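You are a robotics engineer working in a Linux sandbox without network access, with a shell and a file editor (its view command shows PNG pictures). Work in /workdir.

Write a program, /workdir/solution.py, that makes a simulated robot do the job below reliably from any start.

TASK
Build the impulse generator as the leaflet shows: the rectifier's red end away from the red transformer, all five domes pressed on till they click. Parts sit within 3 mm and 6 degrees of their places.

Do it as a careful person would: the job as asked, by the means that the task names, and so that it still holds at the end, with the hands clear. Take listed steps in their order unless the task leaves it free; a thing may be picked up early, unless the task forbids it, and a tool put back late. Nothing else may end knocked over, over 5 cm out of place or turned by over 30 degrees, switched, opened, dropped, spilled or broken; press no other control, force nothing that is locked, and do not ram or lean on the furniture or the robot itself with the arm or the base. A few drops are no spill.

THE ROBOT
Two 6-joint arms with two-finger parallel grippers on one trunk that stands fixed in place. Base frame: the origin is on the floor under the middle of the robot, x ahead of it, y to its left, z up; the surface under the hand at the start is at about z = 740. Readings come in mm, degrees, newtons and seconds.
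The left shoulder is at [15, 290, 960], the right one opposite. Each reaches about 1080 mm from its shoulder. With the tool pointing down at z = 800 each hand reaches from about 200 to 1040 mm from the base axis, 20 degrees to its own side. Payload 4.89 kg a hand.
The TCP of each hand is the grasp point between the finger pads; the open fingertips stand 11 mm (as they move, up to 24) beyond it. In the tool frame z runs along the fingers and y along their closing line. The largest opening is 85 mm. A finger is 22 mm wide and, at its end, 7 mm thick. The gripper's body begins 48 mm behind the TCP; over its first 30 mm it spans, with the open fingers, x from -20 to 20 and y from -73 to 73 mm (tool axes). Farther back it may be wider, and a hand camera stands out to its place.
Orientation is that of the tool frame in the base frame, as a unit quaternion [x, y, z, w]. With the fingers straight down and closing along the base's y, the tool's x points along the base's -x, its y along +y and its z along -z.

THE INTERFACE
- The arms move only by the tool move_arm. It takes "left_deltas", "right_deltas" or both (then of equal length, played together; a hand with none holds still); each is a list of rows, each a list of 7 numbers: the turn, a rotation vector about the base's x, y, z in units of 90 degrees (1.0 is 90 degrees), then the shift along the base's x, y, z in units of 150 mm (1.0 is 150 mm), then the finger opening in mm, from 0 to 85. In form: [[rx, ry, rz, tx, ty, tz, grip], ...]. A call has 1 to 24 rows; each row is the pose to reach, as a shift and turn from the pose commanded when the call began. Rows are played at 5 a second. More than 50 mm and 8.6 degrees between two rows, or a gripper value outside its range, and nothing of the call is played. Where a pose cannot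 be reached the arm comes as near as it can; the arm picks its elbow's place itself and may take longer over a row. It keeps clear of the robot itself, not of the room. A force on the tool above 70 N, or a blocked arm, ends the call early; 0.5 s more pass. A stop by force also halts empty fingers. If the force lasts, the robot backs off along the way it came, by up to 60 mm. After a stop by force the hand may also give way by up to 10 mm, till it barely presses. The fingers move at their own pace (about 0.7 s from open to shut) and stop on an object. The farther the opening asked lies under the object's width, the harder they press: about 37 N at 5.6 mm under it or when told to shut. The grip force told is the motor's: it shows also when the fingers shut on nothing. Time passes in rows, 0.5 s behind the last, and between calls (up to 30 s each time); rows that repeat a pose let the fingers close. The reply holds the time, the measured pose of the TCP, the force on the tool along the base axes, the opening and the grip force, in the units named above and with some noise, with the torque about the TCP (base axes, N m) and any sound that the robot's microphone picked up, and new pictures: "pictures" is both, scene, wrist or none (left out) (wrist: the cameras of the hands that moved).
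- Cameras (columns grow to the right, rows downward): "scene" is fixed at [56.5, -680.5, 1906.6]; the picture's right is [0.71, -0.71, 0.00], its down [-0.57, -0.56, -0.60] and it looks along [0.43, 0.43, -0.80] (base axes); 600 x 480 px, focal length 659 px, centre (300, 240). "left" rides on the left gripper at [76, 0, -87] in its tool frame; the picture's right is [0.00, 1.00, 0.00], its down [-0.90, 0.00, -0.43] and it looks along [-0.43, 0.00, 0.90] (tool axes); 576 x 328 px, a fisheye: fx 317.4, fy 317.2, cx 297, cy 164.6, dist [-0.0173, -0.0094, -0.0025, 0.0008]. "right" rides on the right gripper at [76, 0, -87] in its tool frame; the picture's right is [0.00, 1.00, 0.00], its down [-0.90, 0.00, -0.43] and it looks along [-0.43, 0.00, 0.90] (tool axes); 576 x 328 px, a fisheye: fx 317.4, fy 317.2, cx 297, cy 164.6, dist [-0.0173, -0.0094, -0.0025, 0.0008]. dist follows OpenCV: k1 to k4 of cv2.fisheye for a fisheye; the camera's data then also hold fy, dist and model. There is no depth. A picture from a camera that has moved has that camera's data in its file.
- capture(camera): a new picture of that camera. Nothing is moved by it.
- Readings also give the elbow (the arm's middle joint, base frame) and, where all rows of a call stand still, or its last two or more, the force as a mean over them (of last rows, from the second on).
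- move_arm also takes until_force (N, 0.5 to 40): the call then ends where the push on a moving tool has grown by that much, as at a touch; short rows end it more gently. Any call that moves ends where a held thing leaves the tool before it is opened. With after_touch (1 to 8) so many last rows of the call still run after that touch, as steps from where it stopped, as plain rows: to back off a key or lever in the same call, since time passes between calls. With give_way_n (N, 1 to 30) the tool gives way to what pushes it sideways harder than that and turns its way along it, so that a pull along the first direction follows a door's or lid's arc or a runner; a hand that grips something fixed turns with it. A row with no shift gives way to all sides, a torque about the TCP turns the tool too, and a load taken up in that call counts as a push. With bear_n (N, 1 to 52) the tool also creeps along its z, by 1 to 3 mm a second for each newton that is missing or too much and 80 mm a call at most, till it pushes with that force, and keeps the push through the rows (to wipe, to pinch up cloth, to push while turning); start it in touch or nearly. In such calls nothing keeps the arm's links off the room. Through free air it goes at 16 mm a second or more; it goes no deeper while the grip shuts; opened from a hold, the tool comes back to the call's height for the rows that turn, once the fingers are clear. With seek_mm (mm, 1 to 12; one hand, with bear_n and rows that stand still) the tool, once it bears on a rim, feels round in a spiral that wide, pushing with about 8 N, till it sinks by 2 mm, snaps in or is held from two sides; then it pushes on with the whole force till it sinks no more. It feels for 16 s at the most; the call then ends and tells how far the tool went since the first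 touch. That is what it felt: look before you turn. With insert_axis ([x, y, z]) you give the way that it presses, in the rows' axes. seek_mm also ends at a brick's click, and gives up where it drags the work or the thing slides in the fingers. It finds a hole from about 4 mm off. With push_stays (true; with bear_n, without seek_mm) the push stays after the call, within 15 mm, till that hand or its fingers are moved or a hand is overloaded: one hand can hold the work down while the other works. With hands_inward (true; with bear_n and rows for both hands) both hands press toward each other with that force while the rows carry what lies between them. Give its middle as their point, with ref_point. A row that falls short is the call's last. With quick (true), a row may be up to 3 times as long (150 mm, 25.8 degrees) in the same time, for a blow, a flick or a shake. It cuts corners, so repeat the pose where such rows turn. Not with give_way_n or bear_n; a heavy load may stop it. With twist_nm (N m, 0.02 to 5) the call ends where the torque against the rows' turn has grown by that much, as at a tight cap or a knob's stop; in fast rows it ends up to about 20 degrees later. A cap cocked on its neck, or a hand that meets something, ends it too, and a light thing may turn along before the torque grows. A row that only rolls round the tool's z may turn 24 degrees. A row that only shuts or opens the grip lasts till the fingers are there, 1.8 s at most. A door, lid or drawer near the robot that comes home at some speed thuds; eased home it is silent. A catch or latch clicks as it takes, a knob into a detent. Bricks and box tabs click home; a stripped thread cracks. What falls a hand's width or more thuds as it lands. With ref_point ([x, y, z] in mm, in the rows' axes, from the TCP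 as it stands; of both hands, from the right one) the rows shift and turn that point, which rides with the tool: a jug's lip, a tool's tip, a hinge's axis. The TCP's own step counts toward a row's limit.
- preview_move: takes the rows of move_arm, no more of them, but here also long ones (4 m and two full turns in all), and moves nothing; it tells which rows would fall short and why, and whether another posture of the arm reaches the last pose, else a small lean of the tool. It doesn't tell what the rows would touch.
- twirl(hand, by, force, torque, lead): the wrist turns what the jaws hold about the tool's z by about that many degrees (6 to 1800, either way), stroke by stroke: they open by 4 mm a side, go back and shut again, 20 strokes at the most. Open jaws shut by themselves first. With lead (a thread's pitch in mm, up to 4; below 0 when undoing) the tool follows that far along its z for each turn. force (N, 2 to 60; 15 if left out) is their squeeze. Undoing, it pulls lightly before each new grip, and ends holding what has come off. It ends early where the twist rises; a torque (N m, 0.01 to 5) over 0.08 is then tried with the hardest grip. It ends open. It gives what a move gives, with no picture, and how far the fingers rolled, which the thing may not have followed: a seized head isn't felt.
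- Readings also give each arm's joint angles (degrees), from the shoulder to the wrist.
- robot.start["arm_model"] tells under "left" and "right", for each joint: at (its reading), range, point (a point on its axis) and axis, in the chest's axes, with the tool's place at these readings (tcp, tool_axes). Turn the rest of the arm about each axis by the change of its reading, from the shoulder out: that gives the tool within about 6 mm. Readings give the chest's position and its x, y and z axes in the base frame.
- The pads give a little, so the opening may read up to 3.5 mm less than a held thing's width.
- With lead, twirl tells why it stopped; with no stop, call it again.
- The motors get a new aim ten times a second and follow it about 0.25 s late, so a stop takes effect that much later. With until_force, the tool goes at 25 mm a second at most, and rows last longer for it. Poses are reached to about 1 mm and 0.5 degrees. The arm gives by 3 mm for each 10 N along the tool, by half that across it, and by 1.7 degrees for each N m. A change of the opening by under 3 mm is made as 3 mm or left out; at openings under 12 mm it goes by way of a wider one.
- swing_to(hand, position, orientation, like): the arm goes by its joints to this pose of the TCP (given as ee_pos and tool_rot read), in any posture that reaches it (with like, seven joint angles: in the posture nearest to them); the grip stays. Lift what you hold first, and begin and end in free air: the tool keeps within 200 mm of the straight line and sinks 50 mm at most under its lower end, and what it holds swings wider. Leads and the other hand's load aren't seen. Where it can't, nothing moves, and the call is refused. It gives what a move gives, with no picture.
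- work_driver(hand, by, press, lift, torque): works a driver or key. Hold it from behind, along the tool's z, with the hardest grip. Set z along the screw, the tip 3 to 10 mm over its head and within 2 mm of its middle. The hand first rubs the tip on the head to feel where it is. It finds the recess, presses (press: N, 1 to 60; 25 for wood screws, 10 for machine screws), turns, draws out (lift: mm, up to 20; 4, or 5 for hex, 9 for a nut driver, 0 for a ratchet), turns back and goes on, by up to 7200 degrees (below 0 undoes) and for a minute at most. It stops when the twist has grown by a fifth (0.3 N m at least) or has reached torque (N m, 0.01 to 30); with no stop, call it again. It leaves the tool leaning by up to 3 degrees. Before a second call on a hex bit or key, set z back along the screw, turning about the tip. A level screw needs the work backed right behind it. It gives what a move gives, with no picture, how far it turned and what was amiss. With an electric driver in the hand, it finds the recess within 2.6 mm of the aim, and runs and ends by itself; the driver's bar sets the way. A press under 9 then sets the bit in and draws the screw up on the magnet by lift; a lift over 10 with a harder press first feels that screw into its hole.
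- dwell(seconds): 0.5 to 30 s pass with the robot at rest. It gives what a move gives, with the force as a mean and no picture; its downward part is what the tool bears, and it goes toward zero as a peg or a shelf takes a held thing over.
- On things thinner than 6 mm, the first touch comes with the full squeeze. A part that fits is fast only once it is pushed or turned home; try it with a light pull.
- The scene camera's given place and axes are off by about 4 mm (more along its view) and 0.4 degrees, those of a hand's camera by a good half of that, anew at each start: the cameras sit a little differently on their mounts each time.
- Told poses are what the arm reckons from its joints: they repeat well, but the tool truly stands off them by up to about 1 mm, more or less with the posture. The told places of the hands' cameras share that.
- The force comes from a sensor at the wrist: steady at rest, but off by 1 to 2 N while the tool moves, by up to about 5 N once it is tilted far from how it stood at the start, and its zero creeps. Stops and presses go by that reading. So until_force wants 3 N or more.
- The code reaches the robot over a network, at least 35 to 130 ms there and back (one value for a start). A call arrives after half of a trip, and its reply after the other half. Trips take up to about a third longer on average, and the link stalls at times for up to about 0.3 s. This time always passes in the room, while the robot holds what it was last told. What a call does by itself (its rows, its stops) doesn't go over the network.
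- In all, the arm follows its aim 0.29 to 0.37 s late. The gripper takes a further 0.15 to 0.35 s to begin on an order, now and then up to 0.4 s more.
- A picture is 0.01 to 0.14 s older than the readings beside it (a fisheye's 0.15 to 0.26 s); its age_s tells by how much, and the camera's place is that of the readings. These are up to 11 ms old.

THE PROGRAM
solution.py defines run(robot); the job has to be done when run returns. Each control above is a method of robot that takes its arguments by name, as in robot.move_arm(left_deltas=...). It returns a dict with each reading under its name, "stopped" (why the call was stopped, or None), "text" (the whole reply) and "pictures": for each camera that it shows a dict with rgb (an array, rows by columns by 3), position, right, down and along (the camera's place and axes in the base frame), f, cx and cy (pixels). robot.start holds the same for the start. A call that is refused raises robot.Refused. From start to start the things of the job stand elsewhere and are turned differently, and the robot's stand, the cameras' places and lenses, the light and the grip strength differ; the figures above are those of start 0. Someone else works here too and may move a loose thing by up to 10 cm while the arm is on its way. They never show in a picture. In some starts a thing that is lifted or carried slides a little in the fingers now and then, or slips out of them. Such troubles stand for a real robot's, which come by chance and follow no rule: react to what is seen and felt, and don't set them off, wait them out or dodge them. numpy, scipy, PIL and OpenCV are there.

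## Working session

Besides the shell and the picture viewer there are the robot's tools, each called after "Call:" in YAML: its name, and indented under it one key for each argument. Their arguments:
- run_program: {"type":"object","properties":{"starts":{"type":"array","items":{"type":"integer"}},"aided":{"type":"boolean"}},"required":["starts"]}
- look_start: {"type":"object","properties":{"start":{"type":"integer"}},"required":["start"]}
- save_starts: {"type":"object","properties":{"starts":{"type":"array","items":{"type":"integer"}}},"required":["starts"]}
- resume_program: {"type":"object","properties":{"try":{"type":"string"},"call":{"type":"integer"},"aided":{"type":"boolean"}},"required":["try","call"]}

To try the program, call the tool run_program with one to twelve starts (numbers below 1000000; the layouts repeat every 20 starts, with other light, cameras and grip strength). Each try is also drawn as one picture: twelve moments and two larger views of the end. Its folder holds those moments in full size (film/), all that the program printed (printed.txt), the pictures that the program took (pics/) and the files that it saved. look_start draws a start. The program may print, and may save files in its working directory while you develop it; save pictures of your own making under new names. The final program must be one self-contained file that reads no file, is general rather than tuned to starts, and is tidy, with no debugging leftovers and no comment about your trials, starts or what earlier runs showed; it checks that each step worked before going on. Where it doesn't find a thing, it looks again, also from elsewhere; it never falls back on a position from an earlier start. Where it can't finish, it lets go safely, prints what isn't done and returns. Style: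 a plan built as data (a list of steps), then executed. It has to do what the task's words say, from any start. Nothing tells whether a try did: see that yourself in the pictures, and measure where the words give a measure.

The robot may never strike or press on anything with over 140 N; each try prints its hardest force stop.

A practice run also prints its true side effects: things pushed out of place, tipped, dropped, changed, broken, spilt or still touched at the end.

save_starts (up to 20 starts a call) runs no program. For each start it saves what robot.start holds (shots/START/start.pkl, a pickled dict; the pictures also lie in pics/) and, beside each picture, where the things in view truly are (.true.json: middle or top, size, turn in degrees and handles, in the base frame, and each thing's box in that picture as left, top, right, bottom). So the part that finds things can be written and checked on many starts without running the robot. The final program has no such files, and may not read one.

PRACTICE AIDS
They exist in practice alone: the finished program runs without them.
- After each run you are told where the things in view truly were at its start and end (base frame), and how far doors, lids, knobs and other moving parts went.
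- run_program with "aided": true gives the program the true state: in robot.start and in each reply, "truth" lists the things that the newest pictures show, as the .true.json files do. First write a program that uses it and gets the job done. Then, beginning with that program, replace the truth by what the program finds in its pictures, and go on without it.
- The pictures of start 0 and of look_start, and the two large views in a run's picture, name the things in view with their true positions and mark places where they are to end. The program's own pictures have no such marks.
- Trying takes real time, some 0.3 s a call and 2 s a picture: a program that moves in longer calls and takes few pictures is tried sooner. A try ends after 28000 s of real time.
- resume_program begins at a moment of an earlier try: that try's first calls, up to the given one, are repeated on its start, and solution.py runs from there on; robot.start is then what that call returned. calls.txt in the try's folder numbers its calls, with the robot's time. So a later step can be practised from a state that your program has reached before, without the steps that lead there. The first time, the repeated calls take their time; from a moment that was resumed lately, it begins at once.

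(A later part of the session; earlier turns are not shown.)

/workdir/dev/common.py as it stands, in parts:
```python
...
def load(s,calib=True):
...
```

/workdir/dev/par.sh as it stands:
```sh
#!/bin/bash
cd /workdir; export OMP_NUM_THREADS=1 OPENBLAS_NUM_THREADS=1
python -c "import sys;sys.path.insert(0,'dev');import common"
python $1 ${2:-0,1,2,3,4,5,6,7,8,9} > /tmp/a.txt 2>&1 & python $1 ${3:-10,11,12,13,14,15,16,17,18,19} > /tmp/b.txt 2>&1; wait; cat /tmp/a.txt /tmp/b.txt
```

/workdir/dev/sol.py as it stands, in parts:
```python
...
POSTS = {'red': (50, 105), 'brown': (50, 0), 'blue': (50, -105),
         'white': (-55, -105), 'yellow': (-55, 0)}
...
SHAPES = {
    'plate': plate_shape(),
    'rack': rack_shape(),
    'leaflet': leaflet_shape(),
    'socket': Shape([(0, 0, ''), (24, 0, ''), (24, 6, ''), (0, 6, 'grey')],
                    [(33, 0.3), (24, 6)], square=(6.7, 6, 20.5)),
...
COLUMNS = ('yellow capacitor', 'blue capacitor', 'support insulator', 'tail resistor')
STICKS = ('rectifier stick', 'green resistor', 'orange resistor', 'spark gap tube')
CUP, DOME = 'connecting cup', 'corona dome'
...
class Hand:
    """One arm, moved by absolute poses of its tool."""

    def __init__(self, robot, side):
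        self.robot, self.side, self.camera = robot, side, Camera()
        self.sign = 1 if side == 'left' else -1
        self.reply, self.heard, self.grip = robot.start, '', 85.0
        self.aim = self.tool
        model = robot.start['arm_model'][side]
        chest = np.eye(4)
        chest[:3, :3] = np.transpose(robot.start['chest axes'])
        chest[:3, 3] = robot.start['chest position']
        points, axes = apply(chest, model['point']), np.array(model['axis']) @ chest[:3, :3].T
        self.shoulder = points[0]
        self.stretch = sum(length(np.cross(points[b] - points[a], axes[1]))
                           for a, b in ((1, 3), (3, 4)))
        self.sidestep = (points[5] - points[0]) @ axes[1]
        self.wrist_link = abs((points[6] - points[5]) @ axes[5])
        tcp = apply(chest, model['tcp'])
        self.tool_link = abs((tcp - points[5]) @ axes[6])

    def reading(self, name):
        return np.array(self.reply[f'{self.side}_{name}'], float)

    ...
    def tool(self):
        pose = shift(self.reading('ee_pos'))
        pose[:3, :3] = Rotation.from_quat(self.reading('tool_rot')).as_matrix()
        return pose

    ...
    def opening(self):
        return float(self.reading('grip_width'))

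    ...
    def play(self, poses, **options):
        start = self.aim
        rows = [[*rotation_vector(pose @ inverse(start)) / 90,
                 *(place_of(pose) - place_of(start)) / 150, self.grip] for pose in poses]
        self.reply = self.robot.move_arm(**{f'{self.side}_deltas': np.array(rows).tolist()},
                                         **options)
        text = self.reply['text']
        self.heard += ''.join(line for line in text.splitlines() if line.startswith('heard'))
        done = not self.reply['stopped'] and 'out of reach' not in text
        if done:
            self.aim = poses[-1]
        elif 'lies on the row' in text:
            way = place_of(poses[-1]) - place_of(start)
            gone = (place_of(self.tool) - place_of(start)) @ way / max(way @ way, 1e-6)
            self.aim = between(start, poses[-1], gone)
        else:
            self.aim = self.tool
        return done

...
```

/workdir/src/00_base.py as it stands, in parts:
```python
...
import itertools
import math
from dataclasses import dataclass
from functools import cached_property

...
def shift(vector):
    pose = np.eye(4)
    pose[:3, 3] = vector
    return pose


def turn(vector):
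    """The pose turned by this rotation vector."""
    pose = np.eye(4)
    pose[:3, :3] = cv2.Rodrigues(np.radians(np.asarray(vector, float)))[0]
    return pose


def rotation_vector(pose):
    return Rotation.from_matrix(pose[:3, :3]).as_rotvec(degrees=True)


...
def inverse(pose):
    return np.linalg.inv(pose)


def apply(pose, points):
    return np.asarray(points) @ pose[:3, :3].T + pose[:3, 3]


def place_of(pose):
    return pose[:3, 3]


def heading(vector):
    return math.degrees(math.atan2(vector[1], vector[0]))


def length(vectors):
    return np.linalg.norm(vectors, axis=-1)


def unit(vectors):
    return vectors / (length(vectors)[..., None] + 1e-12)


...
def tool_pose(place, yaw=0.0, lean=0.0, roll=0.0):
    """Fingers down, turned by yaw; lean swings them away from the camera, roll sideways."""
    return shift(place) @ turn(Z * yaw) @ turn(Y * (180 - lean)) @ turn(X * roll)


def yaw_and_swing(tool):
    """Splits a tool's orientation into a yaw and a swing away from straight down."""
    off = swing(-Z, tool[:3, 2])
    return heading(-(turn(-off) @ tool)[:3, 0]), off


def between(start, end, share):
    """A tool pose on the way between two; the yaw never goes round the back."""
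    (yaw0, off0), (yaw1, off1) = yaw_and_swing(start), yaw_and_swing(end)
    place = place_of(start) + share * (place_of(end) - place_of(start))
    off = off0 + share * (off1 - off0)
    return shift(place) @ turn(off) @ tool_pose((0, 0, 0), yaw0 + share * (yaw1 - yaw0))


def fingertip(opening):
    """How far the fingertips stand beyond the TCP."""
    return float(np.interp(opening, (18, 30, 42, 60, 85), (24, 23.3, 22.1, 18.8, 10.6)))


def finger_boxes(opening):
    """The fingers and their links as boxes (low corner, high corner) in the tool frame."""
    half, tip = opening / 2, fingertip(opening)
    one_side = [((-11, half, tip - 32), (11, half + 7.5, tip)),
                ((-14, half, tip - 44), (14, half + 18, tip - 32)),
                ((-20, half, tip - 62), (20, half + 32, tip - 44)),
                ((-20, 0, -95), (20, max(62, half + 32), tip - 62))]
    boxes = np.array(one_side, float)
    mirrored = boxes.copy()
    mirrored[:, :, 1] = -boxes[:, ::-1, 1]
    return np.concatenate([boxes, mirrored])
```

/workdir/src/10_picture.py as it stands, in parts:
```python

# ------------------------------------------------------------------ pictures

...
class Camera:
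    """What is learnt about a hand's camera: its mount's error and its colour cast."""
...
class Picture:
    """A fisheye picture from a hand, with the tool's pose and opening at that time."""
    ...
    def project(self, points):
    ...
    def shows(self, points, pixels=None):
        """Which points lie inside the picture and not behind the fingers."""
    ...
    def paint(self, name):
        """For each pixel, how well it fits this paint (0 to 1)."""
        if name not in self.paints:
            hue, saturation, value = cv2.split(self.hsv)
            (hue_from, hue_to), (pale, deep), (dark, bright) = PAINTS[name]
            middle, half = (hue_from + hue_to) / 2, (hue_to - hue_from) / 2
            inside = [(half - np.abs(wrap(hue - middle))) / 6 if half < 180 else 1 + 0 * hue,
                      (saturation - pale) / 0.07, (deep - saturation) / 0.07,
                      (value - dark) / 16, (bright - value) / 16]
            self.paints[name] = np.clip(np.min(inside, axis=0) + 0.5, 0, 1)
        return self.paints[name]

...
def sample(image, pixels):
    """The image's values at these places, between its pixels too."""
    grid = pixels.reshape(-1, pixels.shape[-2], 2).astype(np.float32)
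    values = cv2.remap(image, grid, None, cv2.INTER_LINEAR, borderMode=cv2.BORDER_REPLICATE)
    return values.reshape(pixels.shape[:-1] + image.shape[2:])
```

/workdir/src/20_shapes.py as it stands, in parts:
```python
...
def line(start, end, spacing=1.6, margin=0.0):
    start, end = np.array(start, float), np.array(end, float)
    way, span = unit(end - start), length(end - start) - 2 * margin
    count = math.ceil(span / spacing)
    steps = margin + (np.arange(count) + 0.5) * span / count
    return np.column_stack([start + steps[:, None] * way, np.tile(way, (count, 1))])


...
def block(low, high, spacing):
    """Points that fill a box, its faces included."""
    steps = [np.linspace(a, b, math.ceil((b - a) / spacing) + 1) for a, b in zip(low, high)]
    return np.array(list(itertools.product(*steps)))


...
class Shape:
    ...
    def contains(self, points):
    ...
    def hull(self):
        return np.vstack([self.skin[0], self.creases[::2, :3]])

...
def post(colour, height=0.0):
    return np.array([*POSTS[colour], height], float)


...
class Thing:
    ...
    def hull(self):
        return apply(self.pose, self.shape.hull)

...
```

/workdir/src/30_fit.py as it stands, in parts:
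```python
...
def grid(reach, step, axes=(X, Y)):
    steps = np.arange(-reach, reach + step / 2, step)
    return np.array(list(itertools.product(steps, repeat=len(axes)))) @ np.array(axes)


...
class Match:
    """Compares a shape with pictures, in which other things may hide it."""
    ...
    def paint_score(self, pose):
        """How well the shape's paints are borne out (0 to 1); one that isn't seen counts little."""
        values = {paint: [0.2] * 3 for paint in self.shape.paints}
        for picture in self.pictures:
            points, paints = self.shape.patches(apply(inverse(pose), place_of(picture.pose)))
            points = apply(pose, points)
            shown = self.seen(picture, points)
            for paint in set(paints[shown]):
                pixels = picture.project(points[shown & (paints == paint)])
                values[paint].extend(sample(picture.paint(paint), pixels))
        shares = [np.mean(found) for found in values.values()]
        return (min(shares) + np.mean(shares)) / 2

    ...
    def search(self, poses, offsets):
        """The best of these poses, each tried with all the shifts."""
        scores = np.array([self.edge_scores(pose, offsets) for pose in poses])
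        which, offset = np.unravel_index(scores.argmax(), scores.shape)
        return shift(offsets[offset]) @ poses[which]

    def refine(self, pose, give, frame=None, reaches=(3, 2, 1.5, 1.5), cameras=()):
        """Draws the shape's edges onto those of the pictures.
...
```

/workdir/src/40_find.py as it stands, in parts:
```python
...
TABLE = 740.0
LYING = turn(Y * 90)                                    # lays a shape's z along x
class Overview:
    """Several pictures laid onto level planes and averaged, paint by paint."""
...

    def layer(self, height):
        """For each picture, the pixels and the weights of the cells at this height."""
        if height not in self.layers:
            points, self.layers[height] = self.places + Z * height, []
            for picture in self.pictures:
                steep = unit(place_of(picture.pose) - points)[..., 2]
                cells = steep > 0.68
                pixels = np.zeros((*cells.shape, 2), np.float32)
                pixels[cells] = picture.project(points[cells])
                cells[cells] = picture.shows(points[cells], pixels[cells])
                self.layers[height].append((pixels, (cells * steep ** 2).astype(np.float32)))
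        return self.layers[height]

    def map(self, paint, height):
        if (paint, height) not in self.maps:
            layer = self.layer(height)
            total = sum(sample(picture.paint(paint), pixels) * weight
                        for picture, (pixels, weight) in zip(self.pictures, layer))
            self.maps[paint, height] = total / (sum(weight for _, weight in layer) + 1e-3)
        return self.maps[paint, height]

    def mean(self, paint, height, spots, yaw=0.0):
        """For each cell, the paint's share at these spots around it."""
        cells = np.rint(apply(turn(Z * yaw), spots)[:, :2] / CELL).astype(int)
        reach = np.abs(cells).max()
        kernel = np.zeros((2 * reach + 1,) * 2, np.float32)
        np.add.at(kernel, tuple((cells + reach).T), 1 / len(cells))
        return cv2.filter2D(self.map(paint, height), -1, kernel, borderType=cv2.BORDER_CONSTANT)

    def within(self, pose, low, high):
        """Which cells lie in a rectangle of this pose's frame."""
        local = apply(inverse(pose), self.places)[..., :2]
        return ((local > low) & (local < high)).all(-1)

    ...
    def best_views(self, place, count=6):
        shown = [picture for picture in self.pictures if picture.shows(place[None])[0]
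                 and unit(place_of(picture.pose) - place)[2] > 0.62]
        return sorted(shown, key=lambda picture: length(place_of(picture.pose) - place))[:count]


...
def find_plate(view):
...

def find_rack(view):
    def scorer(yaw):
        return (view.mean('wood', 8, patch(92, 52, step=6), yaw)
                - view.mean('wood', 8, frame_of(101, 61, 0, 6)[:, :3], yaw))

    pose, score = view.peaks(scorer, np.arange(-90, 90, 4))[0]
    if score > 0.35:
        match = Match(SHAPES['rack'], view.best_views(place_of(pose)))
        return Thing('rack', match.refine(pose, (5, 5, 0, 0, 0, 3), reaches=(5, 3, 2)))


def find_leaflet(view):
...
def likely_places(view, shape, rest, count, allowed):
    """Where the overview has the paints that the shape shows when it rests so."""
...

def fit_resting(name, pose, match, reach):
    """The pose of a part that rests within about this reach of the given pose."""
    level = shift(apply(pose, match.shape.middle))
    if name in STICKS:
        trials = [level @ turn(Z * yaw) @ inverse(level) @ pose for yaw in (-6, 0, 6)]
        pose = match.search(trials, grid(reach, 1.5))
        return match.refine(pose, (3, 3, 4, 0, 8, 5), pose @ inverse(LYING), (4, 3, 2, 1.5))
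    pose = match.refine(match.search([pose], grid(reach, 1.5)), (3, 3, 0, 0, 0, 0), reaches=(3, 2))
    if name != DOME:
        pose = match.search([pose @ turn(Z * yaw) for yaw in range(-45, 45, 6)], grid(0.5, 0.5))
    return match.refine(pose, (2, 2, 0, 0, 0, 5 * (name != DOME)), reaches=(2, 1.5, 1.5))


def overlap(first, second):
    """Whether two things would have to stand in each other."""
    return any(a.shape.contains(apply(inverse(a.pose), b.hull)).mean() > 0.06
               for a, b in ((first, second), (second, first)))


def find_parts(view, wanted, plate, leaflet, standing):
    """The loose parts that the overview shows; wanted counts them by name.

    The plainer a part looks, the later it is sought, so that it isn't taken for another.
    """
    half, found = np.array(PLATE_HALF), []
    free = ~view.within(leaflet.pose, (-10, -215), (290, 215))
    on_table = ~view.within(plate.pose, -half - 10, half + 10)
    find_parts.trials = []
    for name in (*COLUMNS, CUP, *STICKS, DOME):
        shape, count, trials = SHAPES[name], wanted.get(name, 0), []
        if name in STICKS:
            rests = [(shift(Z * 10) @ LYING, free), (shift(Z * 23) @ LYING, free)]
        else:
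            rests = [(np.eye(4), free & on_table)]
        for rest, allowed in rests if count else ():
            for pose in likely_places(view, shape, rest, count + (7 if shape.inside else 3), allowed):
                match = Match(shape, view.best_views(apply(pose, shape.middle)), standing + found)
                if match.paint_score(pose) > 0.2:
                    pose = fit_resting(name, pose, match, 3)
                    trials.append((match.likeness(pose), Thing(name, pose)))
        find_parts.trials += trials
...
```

View /workdir/pics/m.png

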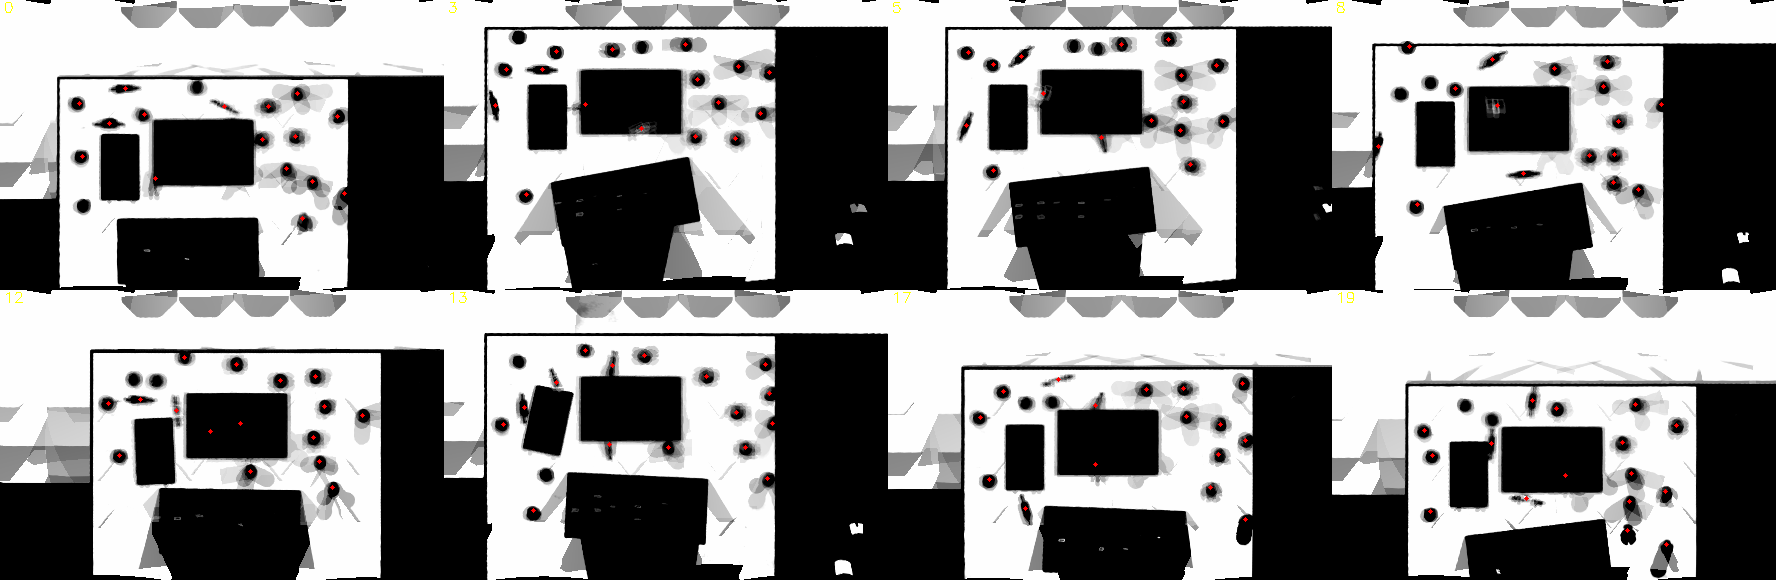

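```bash
cd /workdir && python - <<'E'
s=open('src/10_picture.py').read()
s=s.replace('"""For each pixel, how well it fits this paint (0 to 1)."""','"""For each pixel, how well it fits this paint (0 to 255)."""')
s=s.replace("self.paints[name] = np.clip(np.min(inside, axis=0) + 0.5, 0, 1)","self.paints[name] = (255 * np.clip(np.min(inside, axis=0) + 0.5, 0, 1)).astype(np.uint8)")
open('src/10_picture.py','w').write(s)
s=open('src/30_fit.py').read()
s=s.replace("extend(sample(picture.paint(paint), pixels))","extend(sample(picture.paint(paint), pixels) / 255)")
open('src/30_fit.py','w').write(s)
s=open('src/40_find.py').read()
a=s.index("    def layer(self"); b=s.index("    def mean(self")
s=s[:a]+'''    def layer(self, height):
        """For each picture: the cells that it shows at this height, their pixels and weights."""
        if height not in self.layers:
            points, self.layers[height] = self.places.reshape(-1, 3) + Z * height, []
            for picture in self.pictures:
                steep = unit(place_of(picture.pose) - points)[:, 2]
                cells = np.flatnonzero(steep > 0.68)
                pixels = picture.project(points[cells])
                shown = picture.shows(points[cells], pixels)
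                columns, rows = np.rint(pixels[shown]).astype(np.int16).T
                self.layers[height].append((cells[shown], rows, columns, steep[cells[shown]] ** 2))
        return self.layers[height]

    def map(self, paint, height):
        if (paint, height) not in self.maps:
            total, weight = np.zeros((2, self.places.size // 3), np.float32)
            for picture, (cells, rows, columns, weights) in zip(self.pictures, self.layer(height)):
                total[cells] += picture.paint(paint)[rows, columns] * weights / 255
                weight[cells] += weights
            self.maps[paint, height] = (total / (weight + 1e-3)).reshape(self.places.shape[:2])
        return self.maps[paint, height]

'''+s[b:]
s=s.replace('''def find_rack(view):''','''def find_table(view, plate):
    """The corners of the green top round the plate."""
    green = cv2.erode((view.map('table', 0) > 0.7).astype(np.uint8), np.ones((3, 3), np.uint8))
    patches = cv2.connectedComponents(green, connectivity=4)[1]
    around = patches[view.within(plate.pose, (-150, -200), (150, 200))]
    places = view.places[patches == np.bincount(around, around > 0).argmax(), :2]
    return np.array([places.min(0), places.max(0)])


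def find_rack(view):''')
a=s.index("def fit_resting")
s=s[:a]+'''def fit_resting(name, pose, match, reach):
    """The pose of a part that rests within about this reach of the given pose."""
    if name in STICKS:
        middle = shift(place_of(pose))
        trials = [middle @ turn(Z * yaw) @ inverse(middle) @ pose for yaw in (-6, 0, 6)]
        pose = match.search(trials, grid(reach, 1.5))
        return match.refine(pose, (3, 3, 3, 0, 6, 5), pose @ inverse(LYING), (4, 3, 2, 1.5))
    pose = match.refine(match.search([pose], grid(reach, 1.5)), (3, 3, 0, 0, 0, 0), reaches=(3, 2))
    if name != DOME:
        pose = match.search([pose @ turn(Z * yaw) for yaw in range(-45, 45, 5)], grid(0.5, 0.5))
    return match.refine(pose, (2, 2, 0, 0, 0, 5 * (name != DOME)), reaches=(2, 1.5, 1.5))


def overlap(first, second):
    """Whether two parts would have to stand in each other."""
    return any(a.shape.contains(apply(inverse(a.pose), b.hull)).mean() > 0.06
               for a, b in ((first, second), (second, first)))


def find_parts(view, wanted, bench):
    """The loose parts that the overview shows, and the places that call for a closer look.

    The plainer a part looks, the later it is sought, so that it isn't taken for another.
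    """
    found, doubts = [], []
    free = view.within(np.eye(4), bench.table[0] - 25, bench.table[1] + 25)
    free &= ~view.within(bench.leaflet.pose, (-10, -215), (290, 215))
    raised = view.within(bench.plate.pose, (-115, -170), (115, 170))
    low = ~view.within(bench.plate.pose, (-105, -160), (105, 160))
    if bench.rack:
        raised |= view.within(bench.rack.pose, (-105, -65), (105, 65))
    for name in (*COLUMNS, CUP, *STICKS, DOME):
        shape, count, trials = SHAPES[name], wanted[name], []
        rests = [(np.eye(4), low)]
        if name in STICKS:
            rests = [(shift(Z * 10) @ LYING, low), (shift(Z * 23) @ LYING, raised)]
        for rest, cells in rests if count else ():
            for pose in likely_places(view, shape, rest, count + (6 if shape.inside else 3),
                                      cells & free):
                match = Match(shape, view.best_views(apply(pose, shape.middle)), bench.built + found)
                if match.paint_score(pose) > 0.2:
                    pose = fit_resting(name, pose, match, 3)
                    trials.append((match.likeness(pose), Thing(name, pose)))
        sure = True
        for likeness, thing in sorted(trials, key=lambda trial: -trial[0]):
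            if any(overlap(thing, other) for other in found + bench.built):
                continue
            if count and likeness > 0.33:
                found.append(thing)
                free &= length((view.places - thing.middle)[..., :2]) > shape.radius + 8
                count, sure = count - 1, likeness > 0.45
            if (count and likeness <= 0.33 or not sure) and likeness > 0.22:
                doubts.append((likeness, thing.middle))
    return found, [place for _, place in sorted(doubts, key=lambda doubt: -doubt[0])]


'''
open('src/40_find.py','w').write(s)

s=open('src/00_base.py').read()
s=s.replace("import math\n","import math\nfrom collections import Counter\n")
s=s.replace('''def heading(vector):''','''def at_height(pose, height):
    return shift(Z * (height - pose[2, 3])) @ pose


def heading(vector):''')
a=s.index("def finger_boxes")
s=s[:a]+'''def finger_boxes(opening, closed=None):
    """The fingers and their links as boxes (low corner, high corner) in the tool frame.

    With closed, the boxes hold all that the fingers sweep between the two openings.
    """
    closed = opening if closed is None else closed
    inner, outer, tip = closed / 2, opening / 2, fingertip(closed)
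    one_side = [((-11, inner, tip - 32), (11, outer + 7.5, tip)),
                ((-14, inner, tip - 44), (14, outer + 18, tip - 32)),
                ((-20, inner, tip - 62), (20, outer + 32, tip - 44)),
                ((-20, 0, -95), (20, max(62, outer + 32), tip - 62))]
    boxes = np.array(one_side, float)
    mirrored = boxes.copy()
    mirrored[:, :, 1] = -boxes[:, ::-1, 1]
    return np.concatenate([boxes, mirrored])


'''
open('src/00_base.py','w').write(s)
E
cat > src/50_hand.py <<'E'
# ------------------------------------------------------------------ the hands

CRUISE = TABLE + 215        # a load at this height clears everything but the leaflet
HIGH = TABLE + 310          # and the hand at this height clears that too


class Setback(Exception):
    """Something didn't go as planned; the step has to be taken up afresh."""


class Hand:
    """One arm, moved by absolute poses of its tool."""

    def __init__(self, robot, side):
        self.robot, self.side, self.camera = robot, side, Camera()
        self.sign = 1 if side == 'left' else -1
        self.home = tool_pose((430, 480 * self.sign, HIGH))
        self.reply, self.heard, self.grip = robot.start, '', 85.0
        self.aim = self.tool
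        self.load, self.hold = None, None       # the part in the fingers and its pose there
        model = robot.start['arm_model'][side]
        chest = shift(robot.start['chest position'])
        chest[:3, :3] = np.transpose(robot.start['chest axes'])
        points, axes = apply(chest, model['point']), np.array(model['axis']) @ chest[:3, :3].T
        self.shoulder = points[0]
        self.stretch = sum(length(np.cross(points[b] - points[a], axes[1]))
                           for a, b in ((1, 3), (3, 4)))
        self.sidestep = (points[5] - points[0]) @ axes[1]
        self.wrist_link = abs((points[6] - points[5]) @ axes[5])
        self.tool_link = abs((apply(chest, model['tcp']) - points[5]) @ axes[6])

    def reading(self, name):
        return np.array(self.reply[f'{self.side}_{name}'], float)

    @property
    def tool(self):
        pose = shift(self.reading('ee_pos'))
        pose[:3, :3] = Rotation.from_quat(self.reading('tool_rot')).as_matrix()
        return pose

    @property
    def opening(self):
        return float(self.reading('grip_width'))

    def wrist(self, tool):
        """The wrist's three joints, from the tool back, and the way that the arm points."""
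        outer = place_of(tool) - self.tool_link * tool[:3, 2]
        ahead = outer - self.shoulder
        way = heading(ahead) - math.degrees(math.asin(np.clip(self.sidestep / length(ahead[:2]), -1, 1)))
        across = turn(Z * way)[:3, 1]
        inner = outer - self.wrist_link * unit(np.cross(tool[:3, 2], across))
        return np.array([outer, inner, inner - self.sidestep * across]), way

    def strain(self, tool):
        """How awkward this pose is for the arm: 0 at best, infinite out of reach."""
        joints, way = self.wrist(tool)
        spare = self.stretch - length(joints[2] - self.shoulder)
        yaw, off = yaw_and_swing(tool)
        if (not 14 < spare < 590 or max(abs(yaw), abs(yaw - way)) > 155 or length(off) > 55
                or tool[1, 3] * self.sign < -270):
            return math.inf
        return (length(off) / 20) ** 2 + ((yaw - way) / 110) ** 2 + 10 / spare

    def within_reach(self, tool):
        """The pose, drawn toward the shoulder as far as it has to be."""
        back = unit((self.shoulder - place_of(tool)) * (1, 1, 0))
        poses = (shift(back * distance) @ tool for distance in range(0, 400, 15))
        return next((pose for pose in poses if self.strain(pose) < math.inf), self.home)

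    def play(self, poses, **options):
        """One call through these poses. False if it ended early or fell short."""
        start = self.aim
        rows = [[*rotation_vector(pose @ inverse(start)) / 90,
                 *(place_of(pose) - place_of(start)) / 150, self.grip] for pose in poses]
        self.reply = self.robot.move_arm(**{f'{self.side}_deltas': np.array(rows).tolist()}, **options)
        text = self.reply['text']
        self.heard += ''.join(line for line in text.splitlines() if line.startswith('heard'))
        done = not self.reply['stopped'] and 'out of reach' not in text
        if done:
            self.aim = poses[-1]
        elif 'lies on the row' in text:
            way = place_of(poses[-1]) - place_of(start)
            gone = (place_of(self.tool) - place_of(start)) @ way / max(way @ way, 1e-6)
            self.aim = between(start, poses[-1], gone)
        else:
            self.aim = self.tool
        return done

    def move(self, *goals, rest=0):
        """Goes through free air in straight legs that begin and end gently."""
        poses = []
        for start, goal in zip((self.aim, *goals), goals):
            rows = max(length(place_of(goal) - place_of(start)) / 45,
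                       length(np.subtract(*(np.r_[yaw_and_swing(p)] for p in (start, goal)))) / 8)
            ramp = [0.25, 0.6] if rows > 1.7 else [0.5] if rows > 0.3 else []
            shares = np.cumsum(ramp + [1] * math.ceil(max(rows - 2 * sum(ramp), 0.1)) + ramp[::-1])
            poses += [between(start, goal, share) for share in shares / shares[-1] if rows > 0.003]
        poses += [goals[-1]] * rest
        for first in range(0, len(poses), 24):
            if not self.play(poses[first:first + 24]):
                raise Setback(f'the {self.side} arm was stopped: {self.reply["stopped"]}')

    def feel(self, goal, force, step):
        """Goes slowly toward the goal till something is touched. True if it was."""
        rows = min(math.ceil(length(place_of(goal) - place_of(self.aim)) / step + 0.01), 24)
        return not self.play([between(self.aim, goal, (k + 1) / rows) for k in range(rows)],
                             until_force=force)

    def set_grip(self, opening):
        self.grip = float(opening)
        self.play([self.aim] * 4)

    def look(self, *goals):
        """Goes by these poses, comes to rest and takes a picture."""
        self.move(*goals, rest=2)
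        data = self.robot.capture(camera=self.side)['pictures'][self.side]
        return Picture(data, self.camera, self.tool, self.opening)


E
cat > src/60_plan.py <<'E'
# ------------------------------------------------------------------ choosing grips and ways

BODY_BOXES = np.array([((-32, -42, -100), (32, 42, -60)), ((-60, -44, -200), (44, 44, -90)),
                       ((44, -24, -125), (105, 24, -66))], float)
CORNERS = np.array(list(itertools.product((0, 1), repeat=3)))
WIDTHS = {**dict.fromkeys(COLUMNS, 36.0), 'tail resistor': 34.0, CUP: 42.0, DOME: 42.0,
          **dict.fromkeys(STICKS, 18.0)}


def way_in(tool):
    """The pose from which the open fingers slide round a part: up, but along the pads."""
    return shift(20 * unit(Z - tool[2, 1] * tool[:3, 1])) @ tool


def hover(tool):
    """The pose over a grip from which the camera sees the part well."""
    return at_height(way_in(tool), max(TABLE + 145, tool[2, 3] + 65))


class Room:
    """What a hand has to keep clear of."""

    def __init__(self, hulls):
        self.points = np.vstack(hulls)
        self.tree = cKDTree(self.points)

    def gap(self, hand, tool, opening, closed=None, axial=1.0):
        """The room left round the hand and the wrist, up to 25 mm.

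        Room ahead of the fingers counts axial times, since heights are known better.
        """
        boxes = np.concatenate([finger_boxes(opening, closed), BODY_BOXES])
        low, high = boxes[:, 0], boxes[:, 1]
        if apply(tool, low[:, None] + CORNERS * (high - low)[:, None])[..., 2].min() < TABLE + 1:
            return 0.0
        local = apply(inverse(tool), self.points)
        local = local[((local > low.min(0) - 25) & (local < high.max(0) + 25)).all(1), None]
        outside = np.maximum(np.maximum(low - local, local - high - 0.75 * Z), 0)
        joints, _ = hand.wrist(tool)
        forearm = joints[2] + 250 * unit(hand.shoulder + 100 * Z - joints[2])
        links = np.linspace(joints, np.vstack([joints[1:], forearm]), 6).reshape(-1, 3)
        return min(length(outside * (1, 1, axial)).min(initial=25), self.tree.query(links)[0].min() - 55)

    def load_gap(self, thing):
        return self.tree.query(thing.hull[::3], distance_upper_bound=40)[0].min()

    def entry(self, hand, tool, width):
        """The cost of bringing the fingers round a part here, and the opening for that."""
        best = math.inf, None
        for slack in (2.5, 4.5, 7.0):
            opening, gap = width + 2 * slack, 1.5 * slack
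            for pose in (tool, way_in(tool), between(way_in(tool), hover(tool), 0.4), hover(tool)):
                gap = min(gap, self.gap(hand, pose, opening, width, axial=8))
                if gap < 1:
                    return best
            best = min(best, (10 / min(gap, 10) - 1, opening), key=lambda option: option[0])
            if gap < 1.5 * slack:
                break
        return best

    def route(self, hand, goal):
        """The poses by which the hand gets to the goal: up, across and down."""
        def clear(pose):
            if hand.strain(pose) == math.inf or self.gap(hand, pose, max(hand.opening, hand.grip)) < 8:
                return False
            return not hand.load or self.load_gap(Thing(hand.load.name, pose @ hand.hold)) > 10

        start = hand.aim
        if length((place_of(goal) - place_of(start))[:2]) < 60:
            if all(clear(between(start, goal, share)) for share in np.linspace(0.1, 1, 10)):
                return [goal]
        for height, back in itertools.product((CRUISE, HIGH + 40), (0, 90, 180, 300)):
            first, last = (at_height(pose, max(height, pose[2, 3])) for pose in (start, goal))
            drawn = [shift(-X * min(back, max(pose[0, 3] - 400, 0))) @ pose for pose in (first, last)]
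            poses = [first, *(drawn if back else ()), last]
            if all(clear(between(a, b, share)) for a, b in zip(poses, poses[1:])
                   for share in np.linspace(0, 1, 15)[1:-1]):
                return poses + [goal]
        raise Setback('there is no free way for the hand')


def grips(thing):
    """The tool poses that would grip the part, each with its cost."""
    tip = fingertip(WIDTHS[thing.name])
    if thing.name in STICKS:
        for yaw, lean, roll, along, bite in itertools.product(
                (0, 180), (-24, -12, 0, 12, 24), range(-36, 37, 12), range(-18, 19, 9), (7, 4.5, 2)):
            frame = thing.pose @ inverse(LYING) @ shift(X * along) @ turn(X * roll)
            yield ((along / 12) ** 2 + ((7 - bite) / 2.5) ** 2,
                   frame @ tool_pose((0, 0, 0), yaw, lean) @ shift(Z * (bite - tip)))
        return
    for yaw, lean in itertools.product(range(-150, 151, 10), (-24, -12, 0, 8, 16, 24, 32)):
        slant = math.radians(abs(lean))
        lowest = tip * math.cos(slant) + 11 * math.sin(slant)
        height = 75 if thing.name in COLUMNS else lowest + (6 if thing.name == CUP else 2)
        yield 0.0, tool_pose(place_of(thing.pose) + Z * height, yaw, lean)


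def alike(name, pose):
    """The poses in which the part does as well as in this one."""
    if name in STICKS:
        ends = (0,) if name == 'rectifier stick' else (0, 180)
        return [pose @ turn(X * end) @ turn(Z * spin) for end in ends for spin in range(-48, 49, 12)]
    return [pose @ turn(Z * yaw) for yaw in range(0, 360, 10 if name == DOME else 90)]


@dataclass
class Choice:
    """A hand's pose at one end of a move, with the opening to come or leave with."""
    cost: float
    hand: Hand = None
    tool: np.ndarray = None
    opening: float = None


def full_strain(hand, tool):
    strain = hand.strain(tool)
    return strain if strain == math.inf or hand.strain(at_height(tool, CRUISE)) < math.inf else math.inf


def choose_release(hand, name, hold, goals, room, limit=math.inf):
    """The best way to bring a part that is held so to one of the goals (cost, pose)."""
    best, to_tool = Choice(limit), inverse(hold)
    options = [(cost + full_strain(hand, goal @ to_tool), goal @ to_tool)
               for cost, goal in goals if cost < limit]
    for cost, tool in sorted(options, key=lambda option: option[0]):
        if cost >= best.cost:
            break
        squeeze, opening = room.entry(hand, tool, WIDTHS[name])
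        if cost + squeeze < best.cost:
            best = Choice(cost + squeeze, hand, tool, opening)
    return best


def choose_grip(hands, thing, room, goals=None, goal_room=None, settled=False):
    """The best grip on the part, with which it can be brought to one of the goals if any.

    A settled hand is over the part already and would rather not turn.
    """
    options = []
    for (cost, tool), hand in itertools.product(grips(thing), hands):
        turned = length(rotation_vector(tool @ inverse(hand.aim))) if settled else 0
        options.append((cost + full_strain(hand, tool) + turned / 100, hand, tool))
    best, tried = Choice(30.0), 0
    for cost, hand, tool in sorted(options, key=lambda option: option[0]):
        if cost >= best.cost or (best.hand and tried > 40):
            break
        squeeze, opening = room.entry(hand, tool, WIDTHS[thing.name])
        cost += squeeze
        if goals and cost < best.cost:
            hold, tried = inverse(tool) @ thing.pose, tried + 1
            release = choose_release(hand, thing.name, hold, goals, goal_room, best.cost - cost)
            cost += release.cost if release.hand else math.inf
        if cost < best.cost:
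            best = Choice(cost, hand, tool, opening)
    return best


E
cat > src/70_bench.py <<'E'
# ------------------------------------------------------------------ the bench

SEATS = {'socket': 6.0, 'transformer': 90.6, **dict.fromkeys(COLUMNS, 84.6), CUP: 26.0}
STICK_SEAT = 17.5           # a stick's axis over the foot of its cups
KIT = Counter({**dict.fromkeys(COLUMNS + STICKS, 1), CUP: 5, DOME: 5})


def seat_on(name, bases):
    """The pose of a part that sits on these parts; a stick's red end points to the second."""
    if name in STICKS:
        first, second = (place_of(base.pose) for base in bases)
        return shift((first + second) / 2 + Z * STICK_SEAT) @ turn(Z * heading(second - first)) @ LYING
    return bases[0].pose @ shift(Z * SEATS[bases[0].name])


class Bench:
    """What is known of the things on the table."""

    def __init__(self, plate, table, leaflet, rack):
        self.plate, self.table, self.leaflet, self.rack = plate, table, leaflet, rack
        self.towers = {colour: [Thing('transformer' if colour == 'red' else 'socket',
                                      plate.pose @ shift(post(colour)))] for colour in POSTS}
        self.bridges, self.loose = [], []

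    @property
    def built(self):
        return sum(self.towers.values(), []) + self.bridges

    @property
    def wanted(self):
        return KIT - Counter(thing.name for thing in self.built)

    def finished_towers(self):
        """The towers as they will stand, for keeping clear of them."""
        towers = []
        for colour, (base, *_) in self.towers.items():
            for name in (COLUMNS[0], CUP, DOME)[colour == 'red':]:
                base = Thing(name, seat_on(name, [base]))
                towers.append(base)
        return towers

    def room(self, without=(), extra=()):
        """Everything but the given things, with a wall for what stands on the next table."""
        things = [self.plate, self.leaflet, self.rack, *self.built, *self.loose, *extra]
        side = self.table[1, 1] + 75
        wall = block((self.table[0, 0], side, TABLE), (self.table[1, 0], side, TABLE + 170), 15)
        return Room([wall] + [thing.hull for thing in things if thing and thing not in without])

    def parking(self, thing):
        """Poses on the bare table, clear of the towers to come, each with its cost."""
        room = self.room([thing], self.finished_towers())
        spots = block((*self.table[0] + 50, TABLE), (*self.table[1] - 50, TABLE), 12)
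        spots = spots[apply(inverse(self.leaflet.pose), spots)[:, 0] < -30]
        gaps = cKDTree(room.points[room.points[:, 2] < TABLE + 150] * (1, 1, 0)).query(spots * (1, 1, 0))[0]
        costs = 150 / np.minimum(gaps, 75) - 2 + length(spots - place_of(self.plate.pose)) / 400
        costs[gaps < thing.shape.radius + 16] = math.inf
        goals = []
        for _ in range(8):
            spot, cost = spots[costs.argmin()], costs.min()
            costs[length(spots - spot) < 60] = math.inf
            for yaw in range(0, 360, 30):
                pose = shift(spot) @ turn(Z * yaw)
                if thing.name in STICKS:
                    pose = pose @ shift(Z * 9) @ LYING
                gap = room.load_gap(Thing(thing.name, pose))
                spins = range(-36, 37, 18) if thing.name in STICKS else [0]
                if cost < math.inf and gap > 14:
                    goals += [(cost + 30 / min(gap, 30) - 1, pose @ turn(Z * spin)) for spin in spins]
        least = min([cost for cost, _ in goals], default=0)
        return [(cost - least, pose) for cost, pose in goals]


E
cat > dev/t_find.py <<'E'
from common import *
for s in map(int,sys.argv[1].split(',')):
    d=load(s); t0=time.process_time(); v=Overview(d['survey']+[e['pic'] for e in d['log'] if e['tag']=='calib']); P=find_plate(v); P.pose=d['plate']
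    B=Bench(P,find_table(v,P),find_leaflet(v),find_rack(v)); t1=time.process_time()
    F,D=find_parts(v,B.wanted,B); t2=time.process_time(); B.loose=F
    print(s,(B.table-place_of(P.pose)[:2]).round().tolist(),'leaf',place_of(B.leaflet.pose).round(),len(F),'doubts',len(D),f'{t1-t0:.0f}s {t2-t1:.0f}s',flush=True)
    for t in d['truth']:
        c=[f for f in F if f.name==t['name']]; e=min([length(f.middle-t['centre']) for f in c]+[999])
        if e>2.5: print('   MISS',t['name'],t['centre'],round(e,1),[x.round() for x in D])
    pickle.dump(B,open(f'dev/found{s}.pkl','wb'))
E
dev/par.sh dev/t_find.py
```

```text
0 [[-215.0, -429.0], [412.0, 429.0]] leaf [ 896. -138.  740.] 18 doubts 1 7s 26s
   MISS green resistor [559.0, -26.0, 749.0] 2.6 [array([896., 207., 757.])]
   MISS corona dome [708.0, -454.0, 752.0] 2.7 [array([896., 207., 757.])]
   MISS corona dome [584.0, -268.0, 752.0] 2.5 [array([896., 207., 757.])]
1 [[-212.0, -428.0], [412.0, 427.0]] leaf [ 900. -128.  740.] 18 doubts 0 7s 24s
2 [[-214.0, -430.0], [512.0, 428.0]] leaf [ 774. -122.  740.] 18 doubts 0 7s 25s
3 [[-214.0, -428.0], [563.0, 430.0]] leaf [ 749. -175.  740.] 18 doubts 7 8s 24s
   MISS spark gap tube [555.0, -547.0, 749.0] 2.5 [array([ 554., -547.,  751.]), array([1073., -578.,  752.]), array([ 459., -139.,  755.]), array([ 912., -580.,  745.]), array([631., -56., 750.]), array([ 632., -170.,  757.]), array([ 458., -249.,  760.])]
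4 [[-212.0, -428.0], [412.0, 430.0]] leaf [878.  48. 740.] 18 doubts 14 8s 25s
   MISS orange resistor [692.0, -45.0, 763.0] 10.5 [array([ 794., -246.,  765.]), array([683., -44., 758.]), array([ 805., -250.,  749.]), array([1063.,  447.,  747.]), array([1021.,  446.,  750.]), array([704., -39., 765.]), array([1025., -171.,  753.]), array([1043.,  451.,  749.]), array([994., 447., 749.]), array([1056., -433.,  751.]), array([993., 451., 750.]), array([1021.,  446.,  750.]), array([1043.,  451.,  749.]), array([781., -95., 756.])]
5 [[-215.0, -430.0], [556.0, 428.0]] leaf [ 764. -128.  740.] 18 doubts 0 7s 24s
6 [[-214.0, -428.0], [461.0, 430.0]] leaf [859.  84. 740.] 18 doubts 0 7s 24s
7 [[-215.0, -427.0], [511.0, 428.0]] leaf [800.  24. 740.] 18 doubts 0 7s 24s
8 [[-214.0, -428.0], [512.0, 427.0]] leaf [ 823. -159.  740.] 18 doubts 0 7s 23s
9 [[-213.0, -428.0], [462.0, 427.0]] leaf [ 868. -101.  740.] 18 doubts 0 7s 24s
10 [[-215.0, -428.0], [562.0, 430.0]] leaf [759. -28. 740.] 18 doubts 0 7s 22s
11 [[-213.0, -429.0], [462.0, 429.0]] leaf [862.  23. 740.] 18 doubts 0 7s 25s
   MISS spark gap tube [755.0, -84.0, 758.0] 3.1 []
   MISS corona dome [463.0, 32.0, 752.0] 5.4 []
12 [[-213.0, -427.0], [462.0, 428.0]] leaf [838. -10. 740.] 18 doubts 0 8s 26s
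   MISS corona dome [443.0, -146.0, 752.0] 2.6 []
13 [[-213.0, -427.0], [513.0, 428.0]] leaf [ 797. -120.  740.] 18 doubts 0 8s 26s
14 [[-214.0, -429.0], [413.0, 429.0]] leaf [882.  81. 740.] 18 doubts 0 8s 23s
15 [[-212.0, -426.0], [412.0, 429.0]] leaf [914. -64. 740.] 18 doubts 0 7s 24s
   MISS green resistor [683.0, -100.0, 763.0] 3.1 []
16 [[-214.0, -428.0], [512.0, 430.0]] leaf [788.  22. 740.] 18 doubts 0 7s 25s
17 [[-215.0, -429.0], [412.0, 429.0]] leaf [896. -19. 740.] 18 doubts 0 7s 22s
18 [[-212.0, -431.0], [562.0, 427.0]] leaf [688.  71. 740.] 18 doubts 0 7s 21s
   MISS green resistor [521.0, -23.0, 763.0] 3.0 []
19 [[-214.0, -429.0], [362.0, 426.0]] leaf [952. -92. 740.] 18 doubts 0 7s 23s
```

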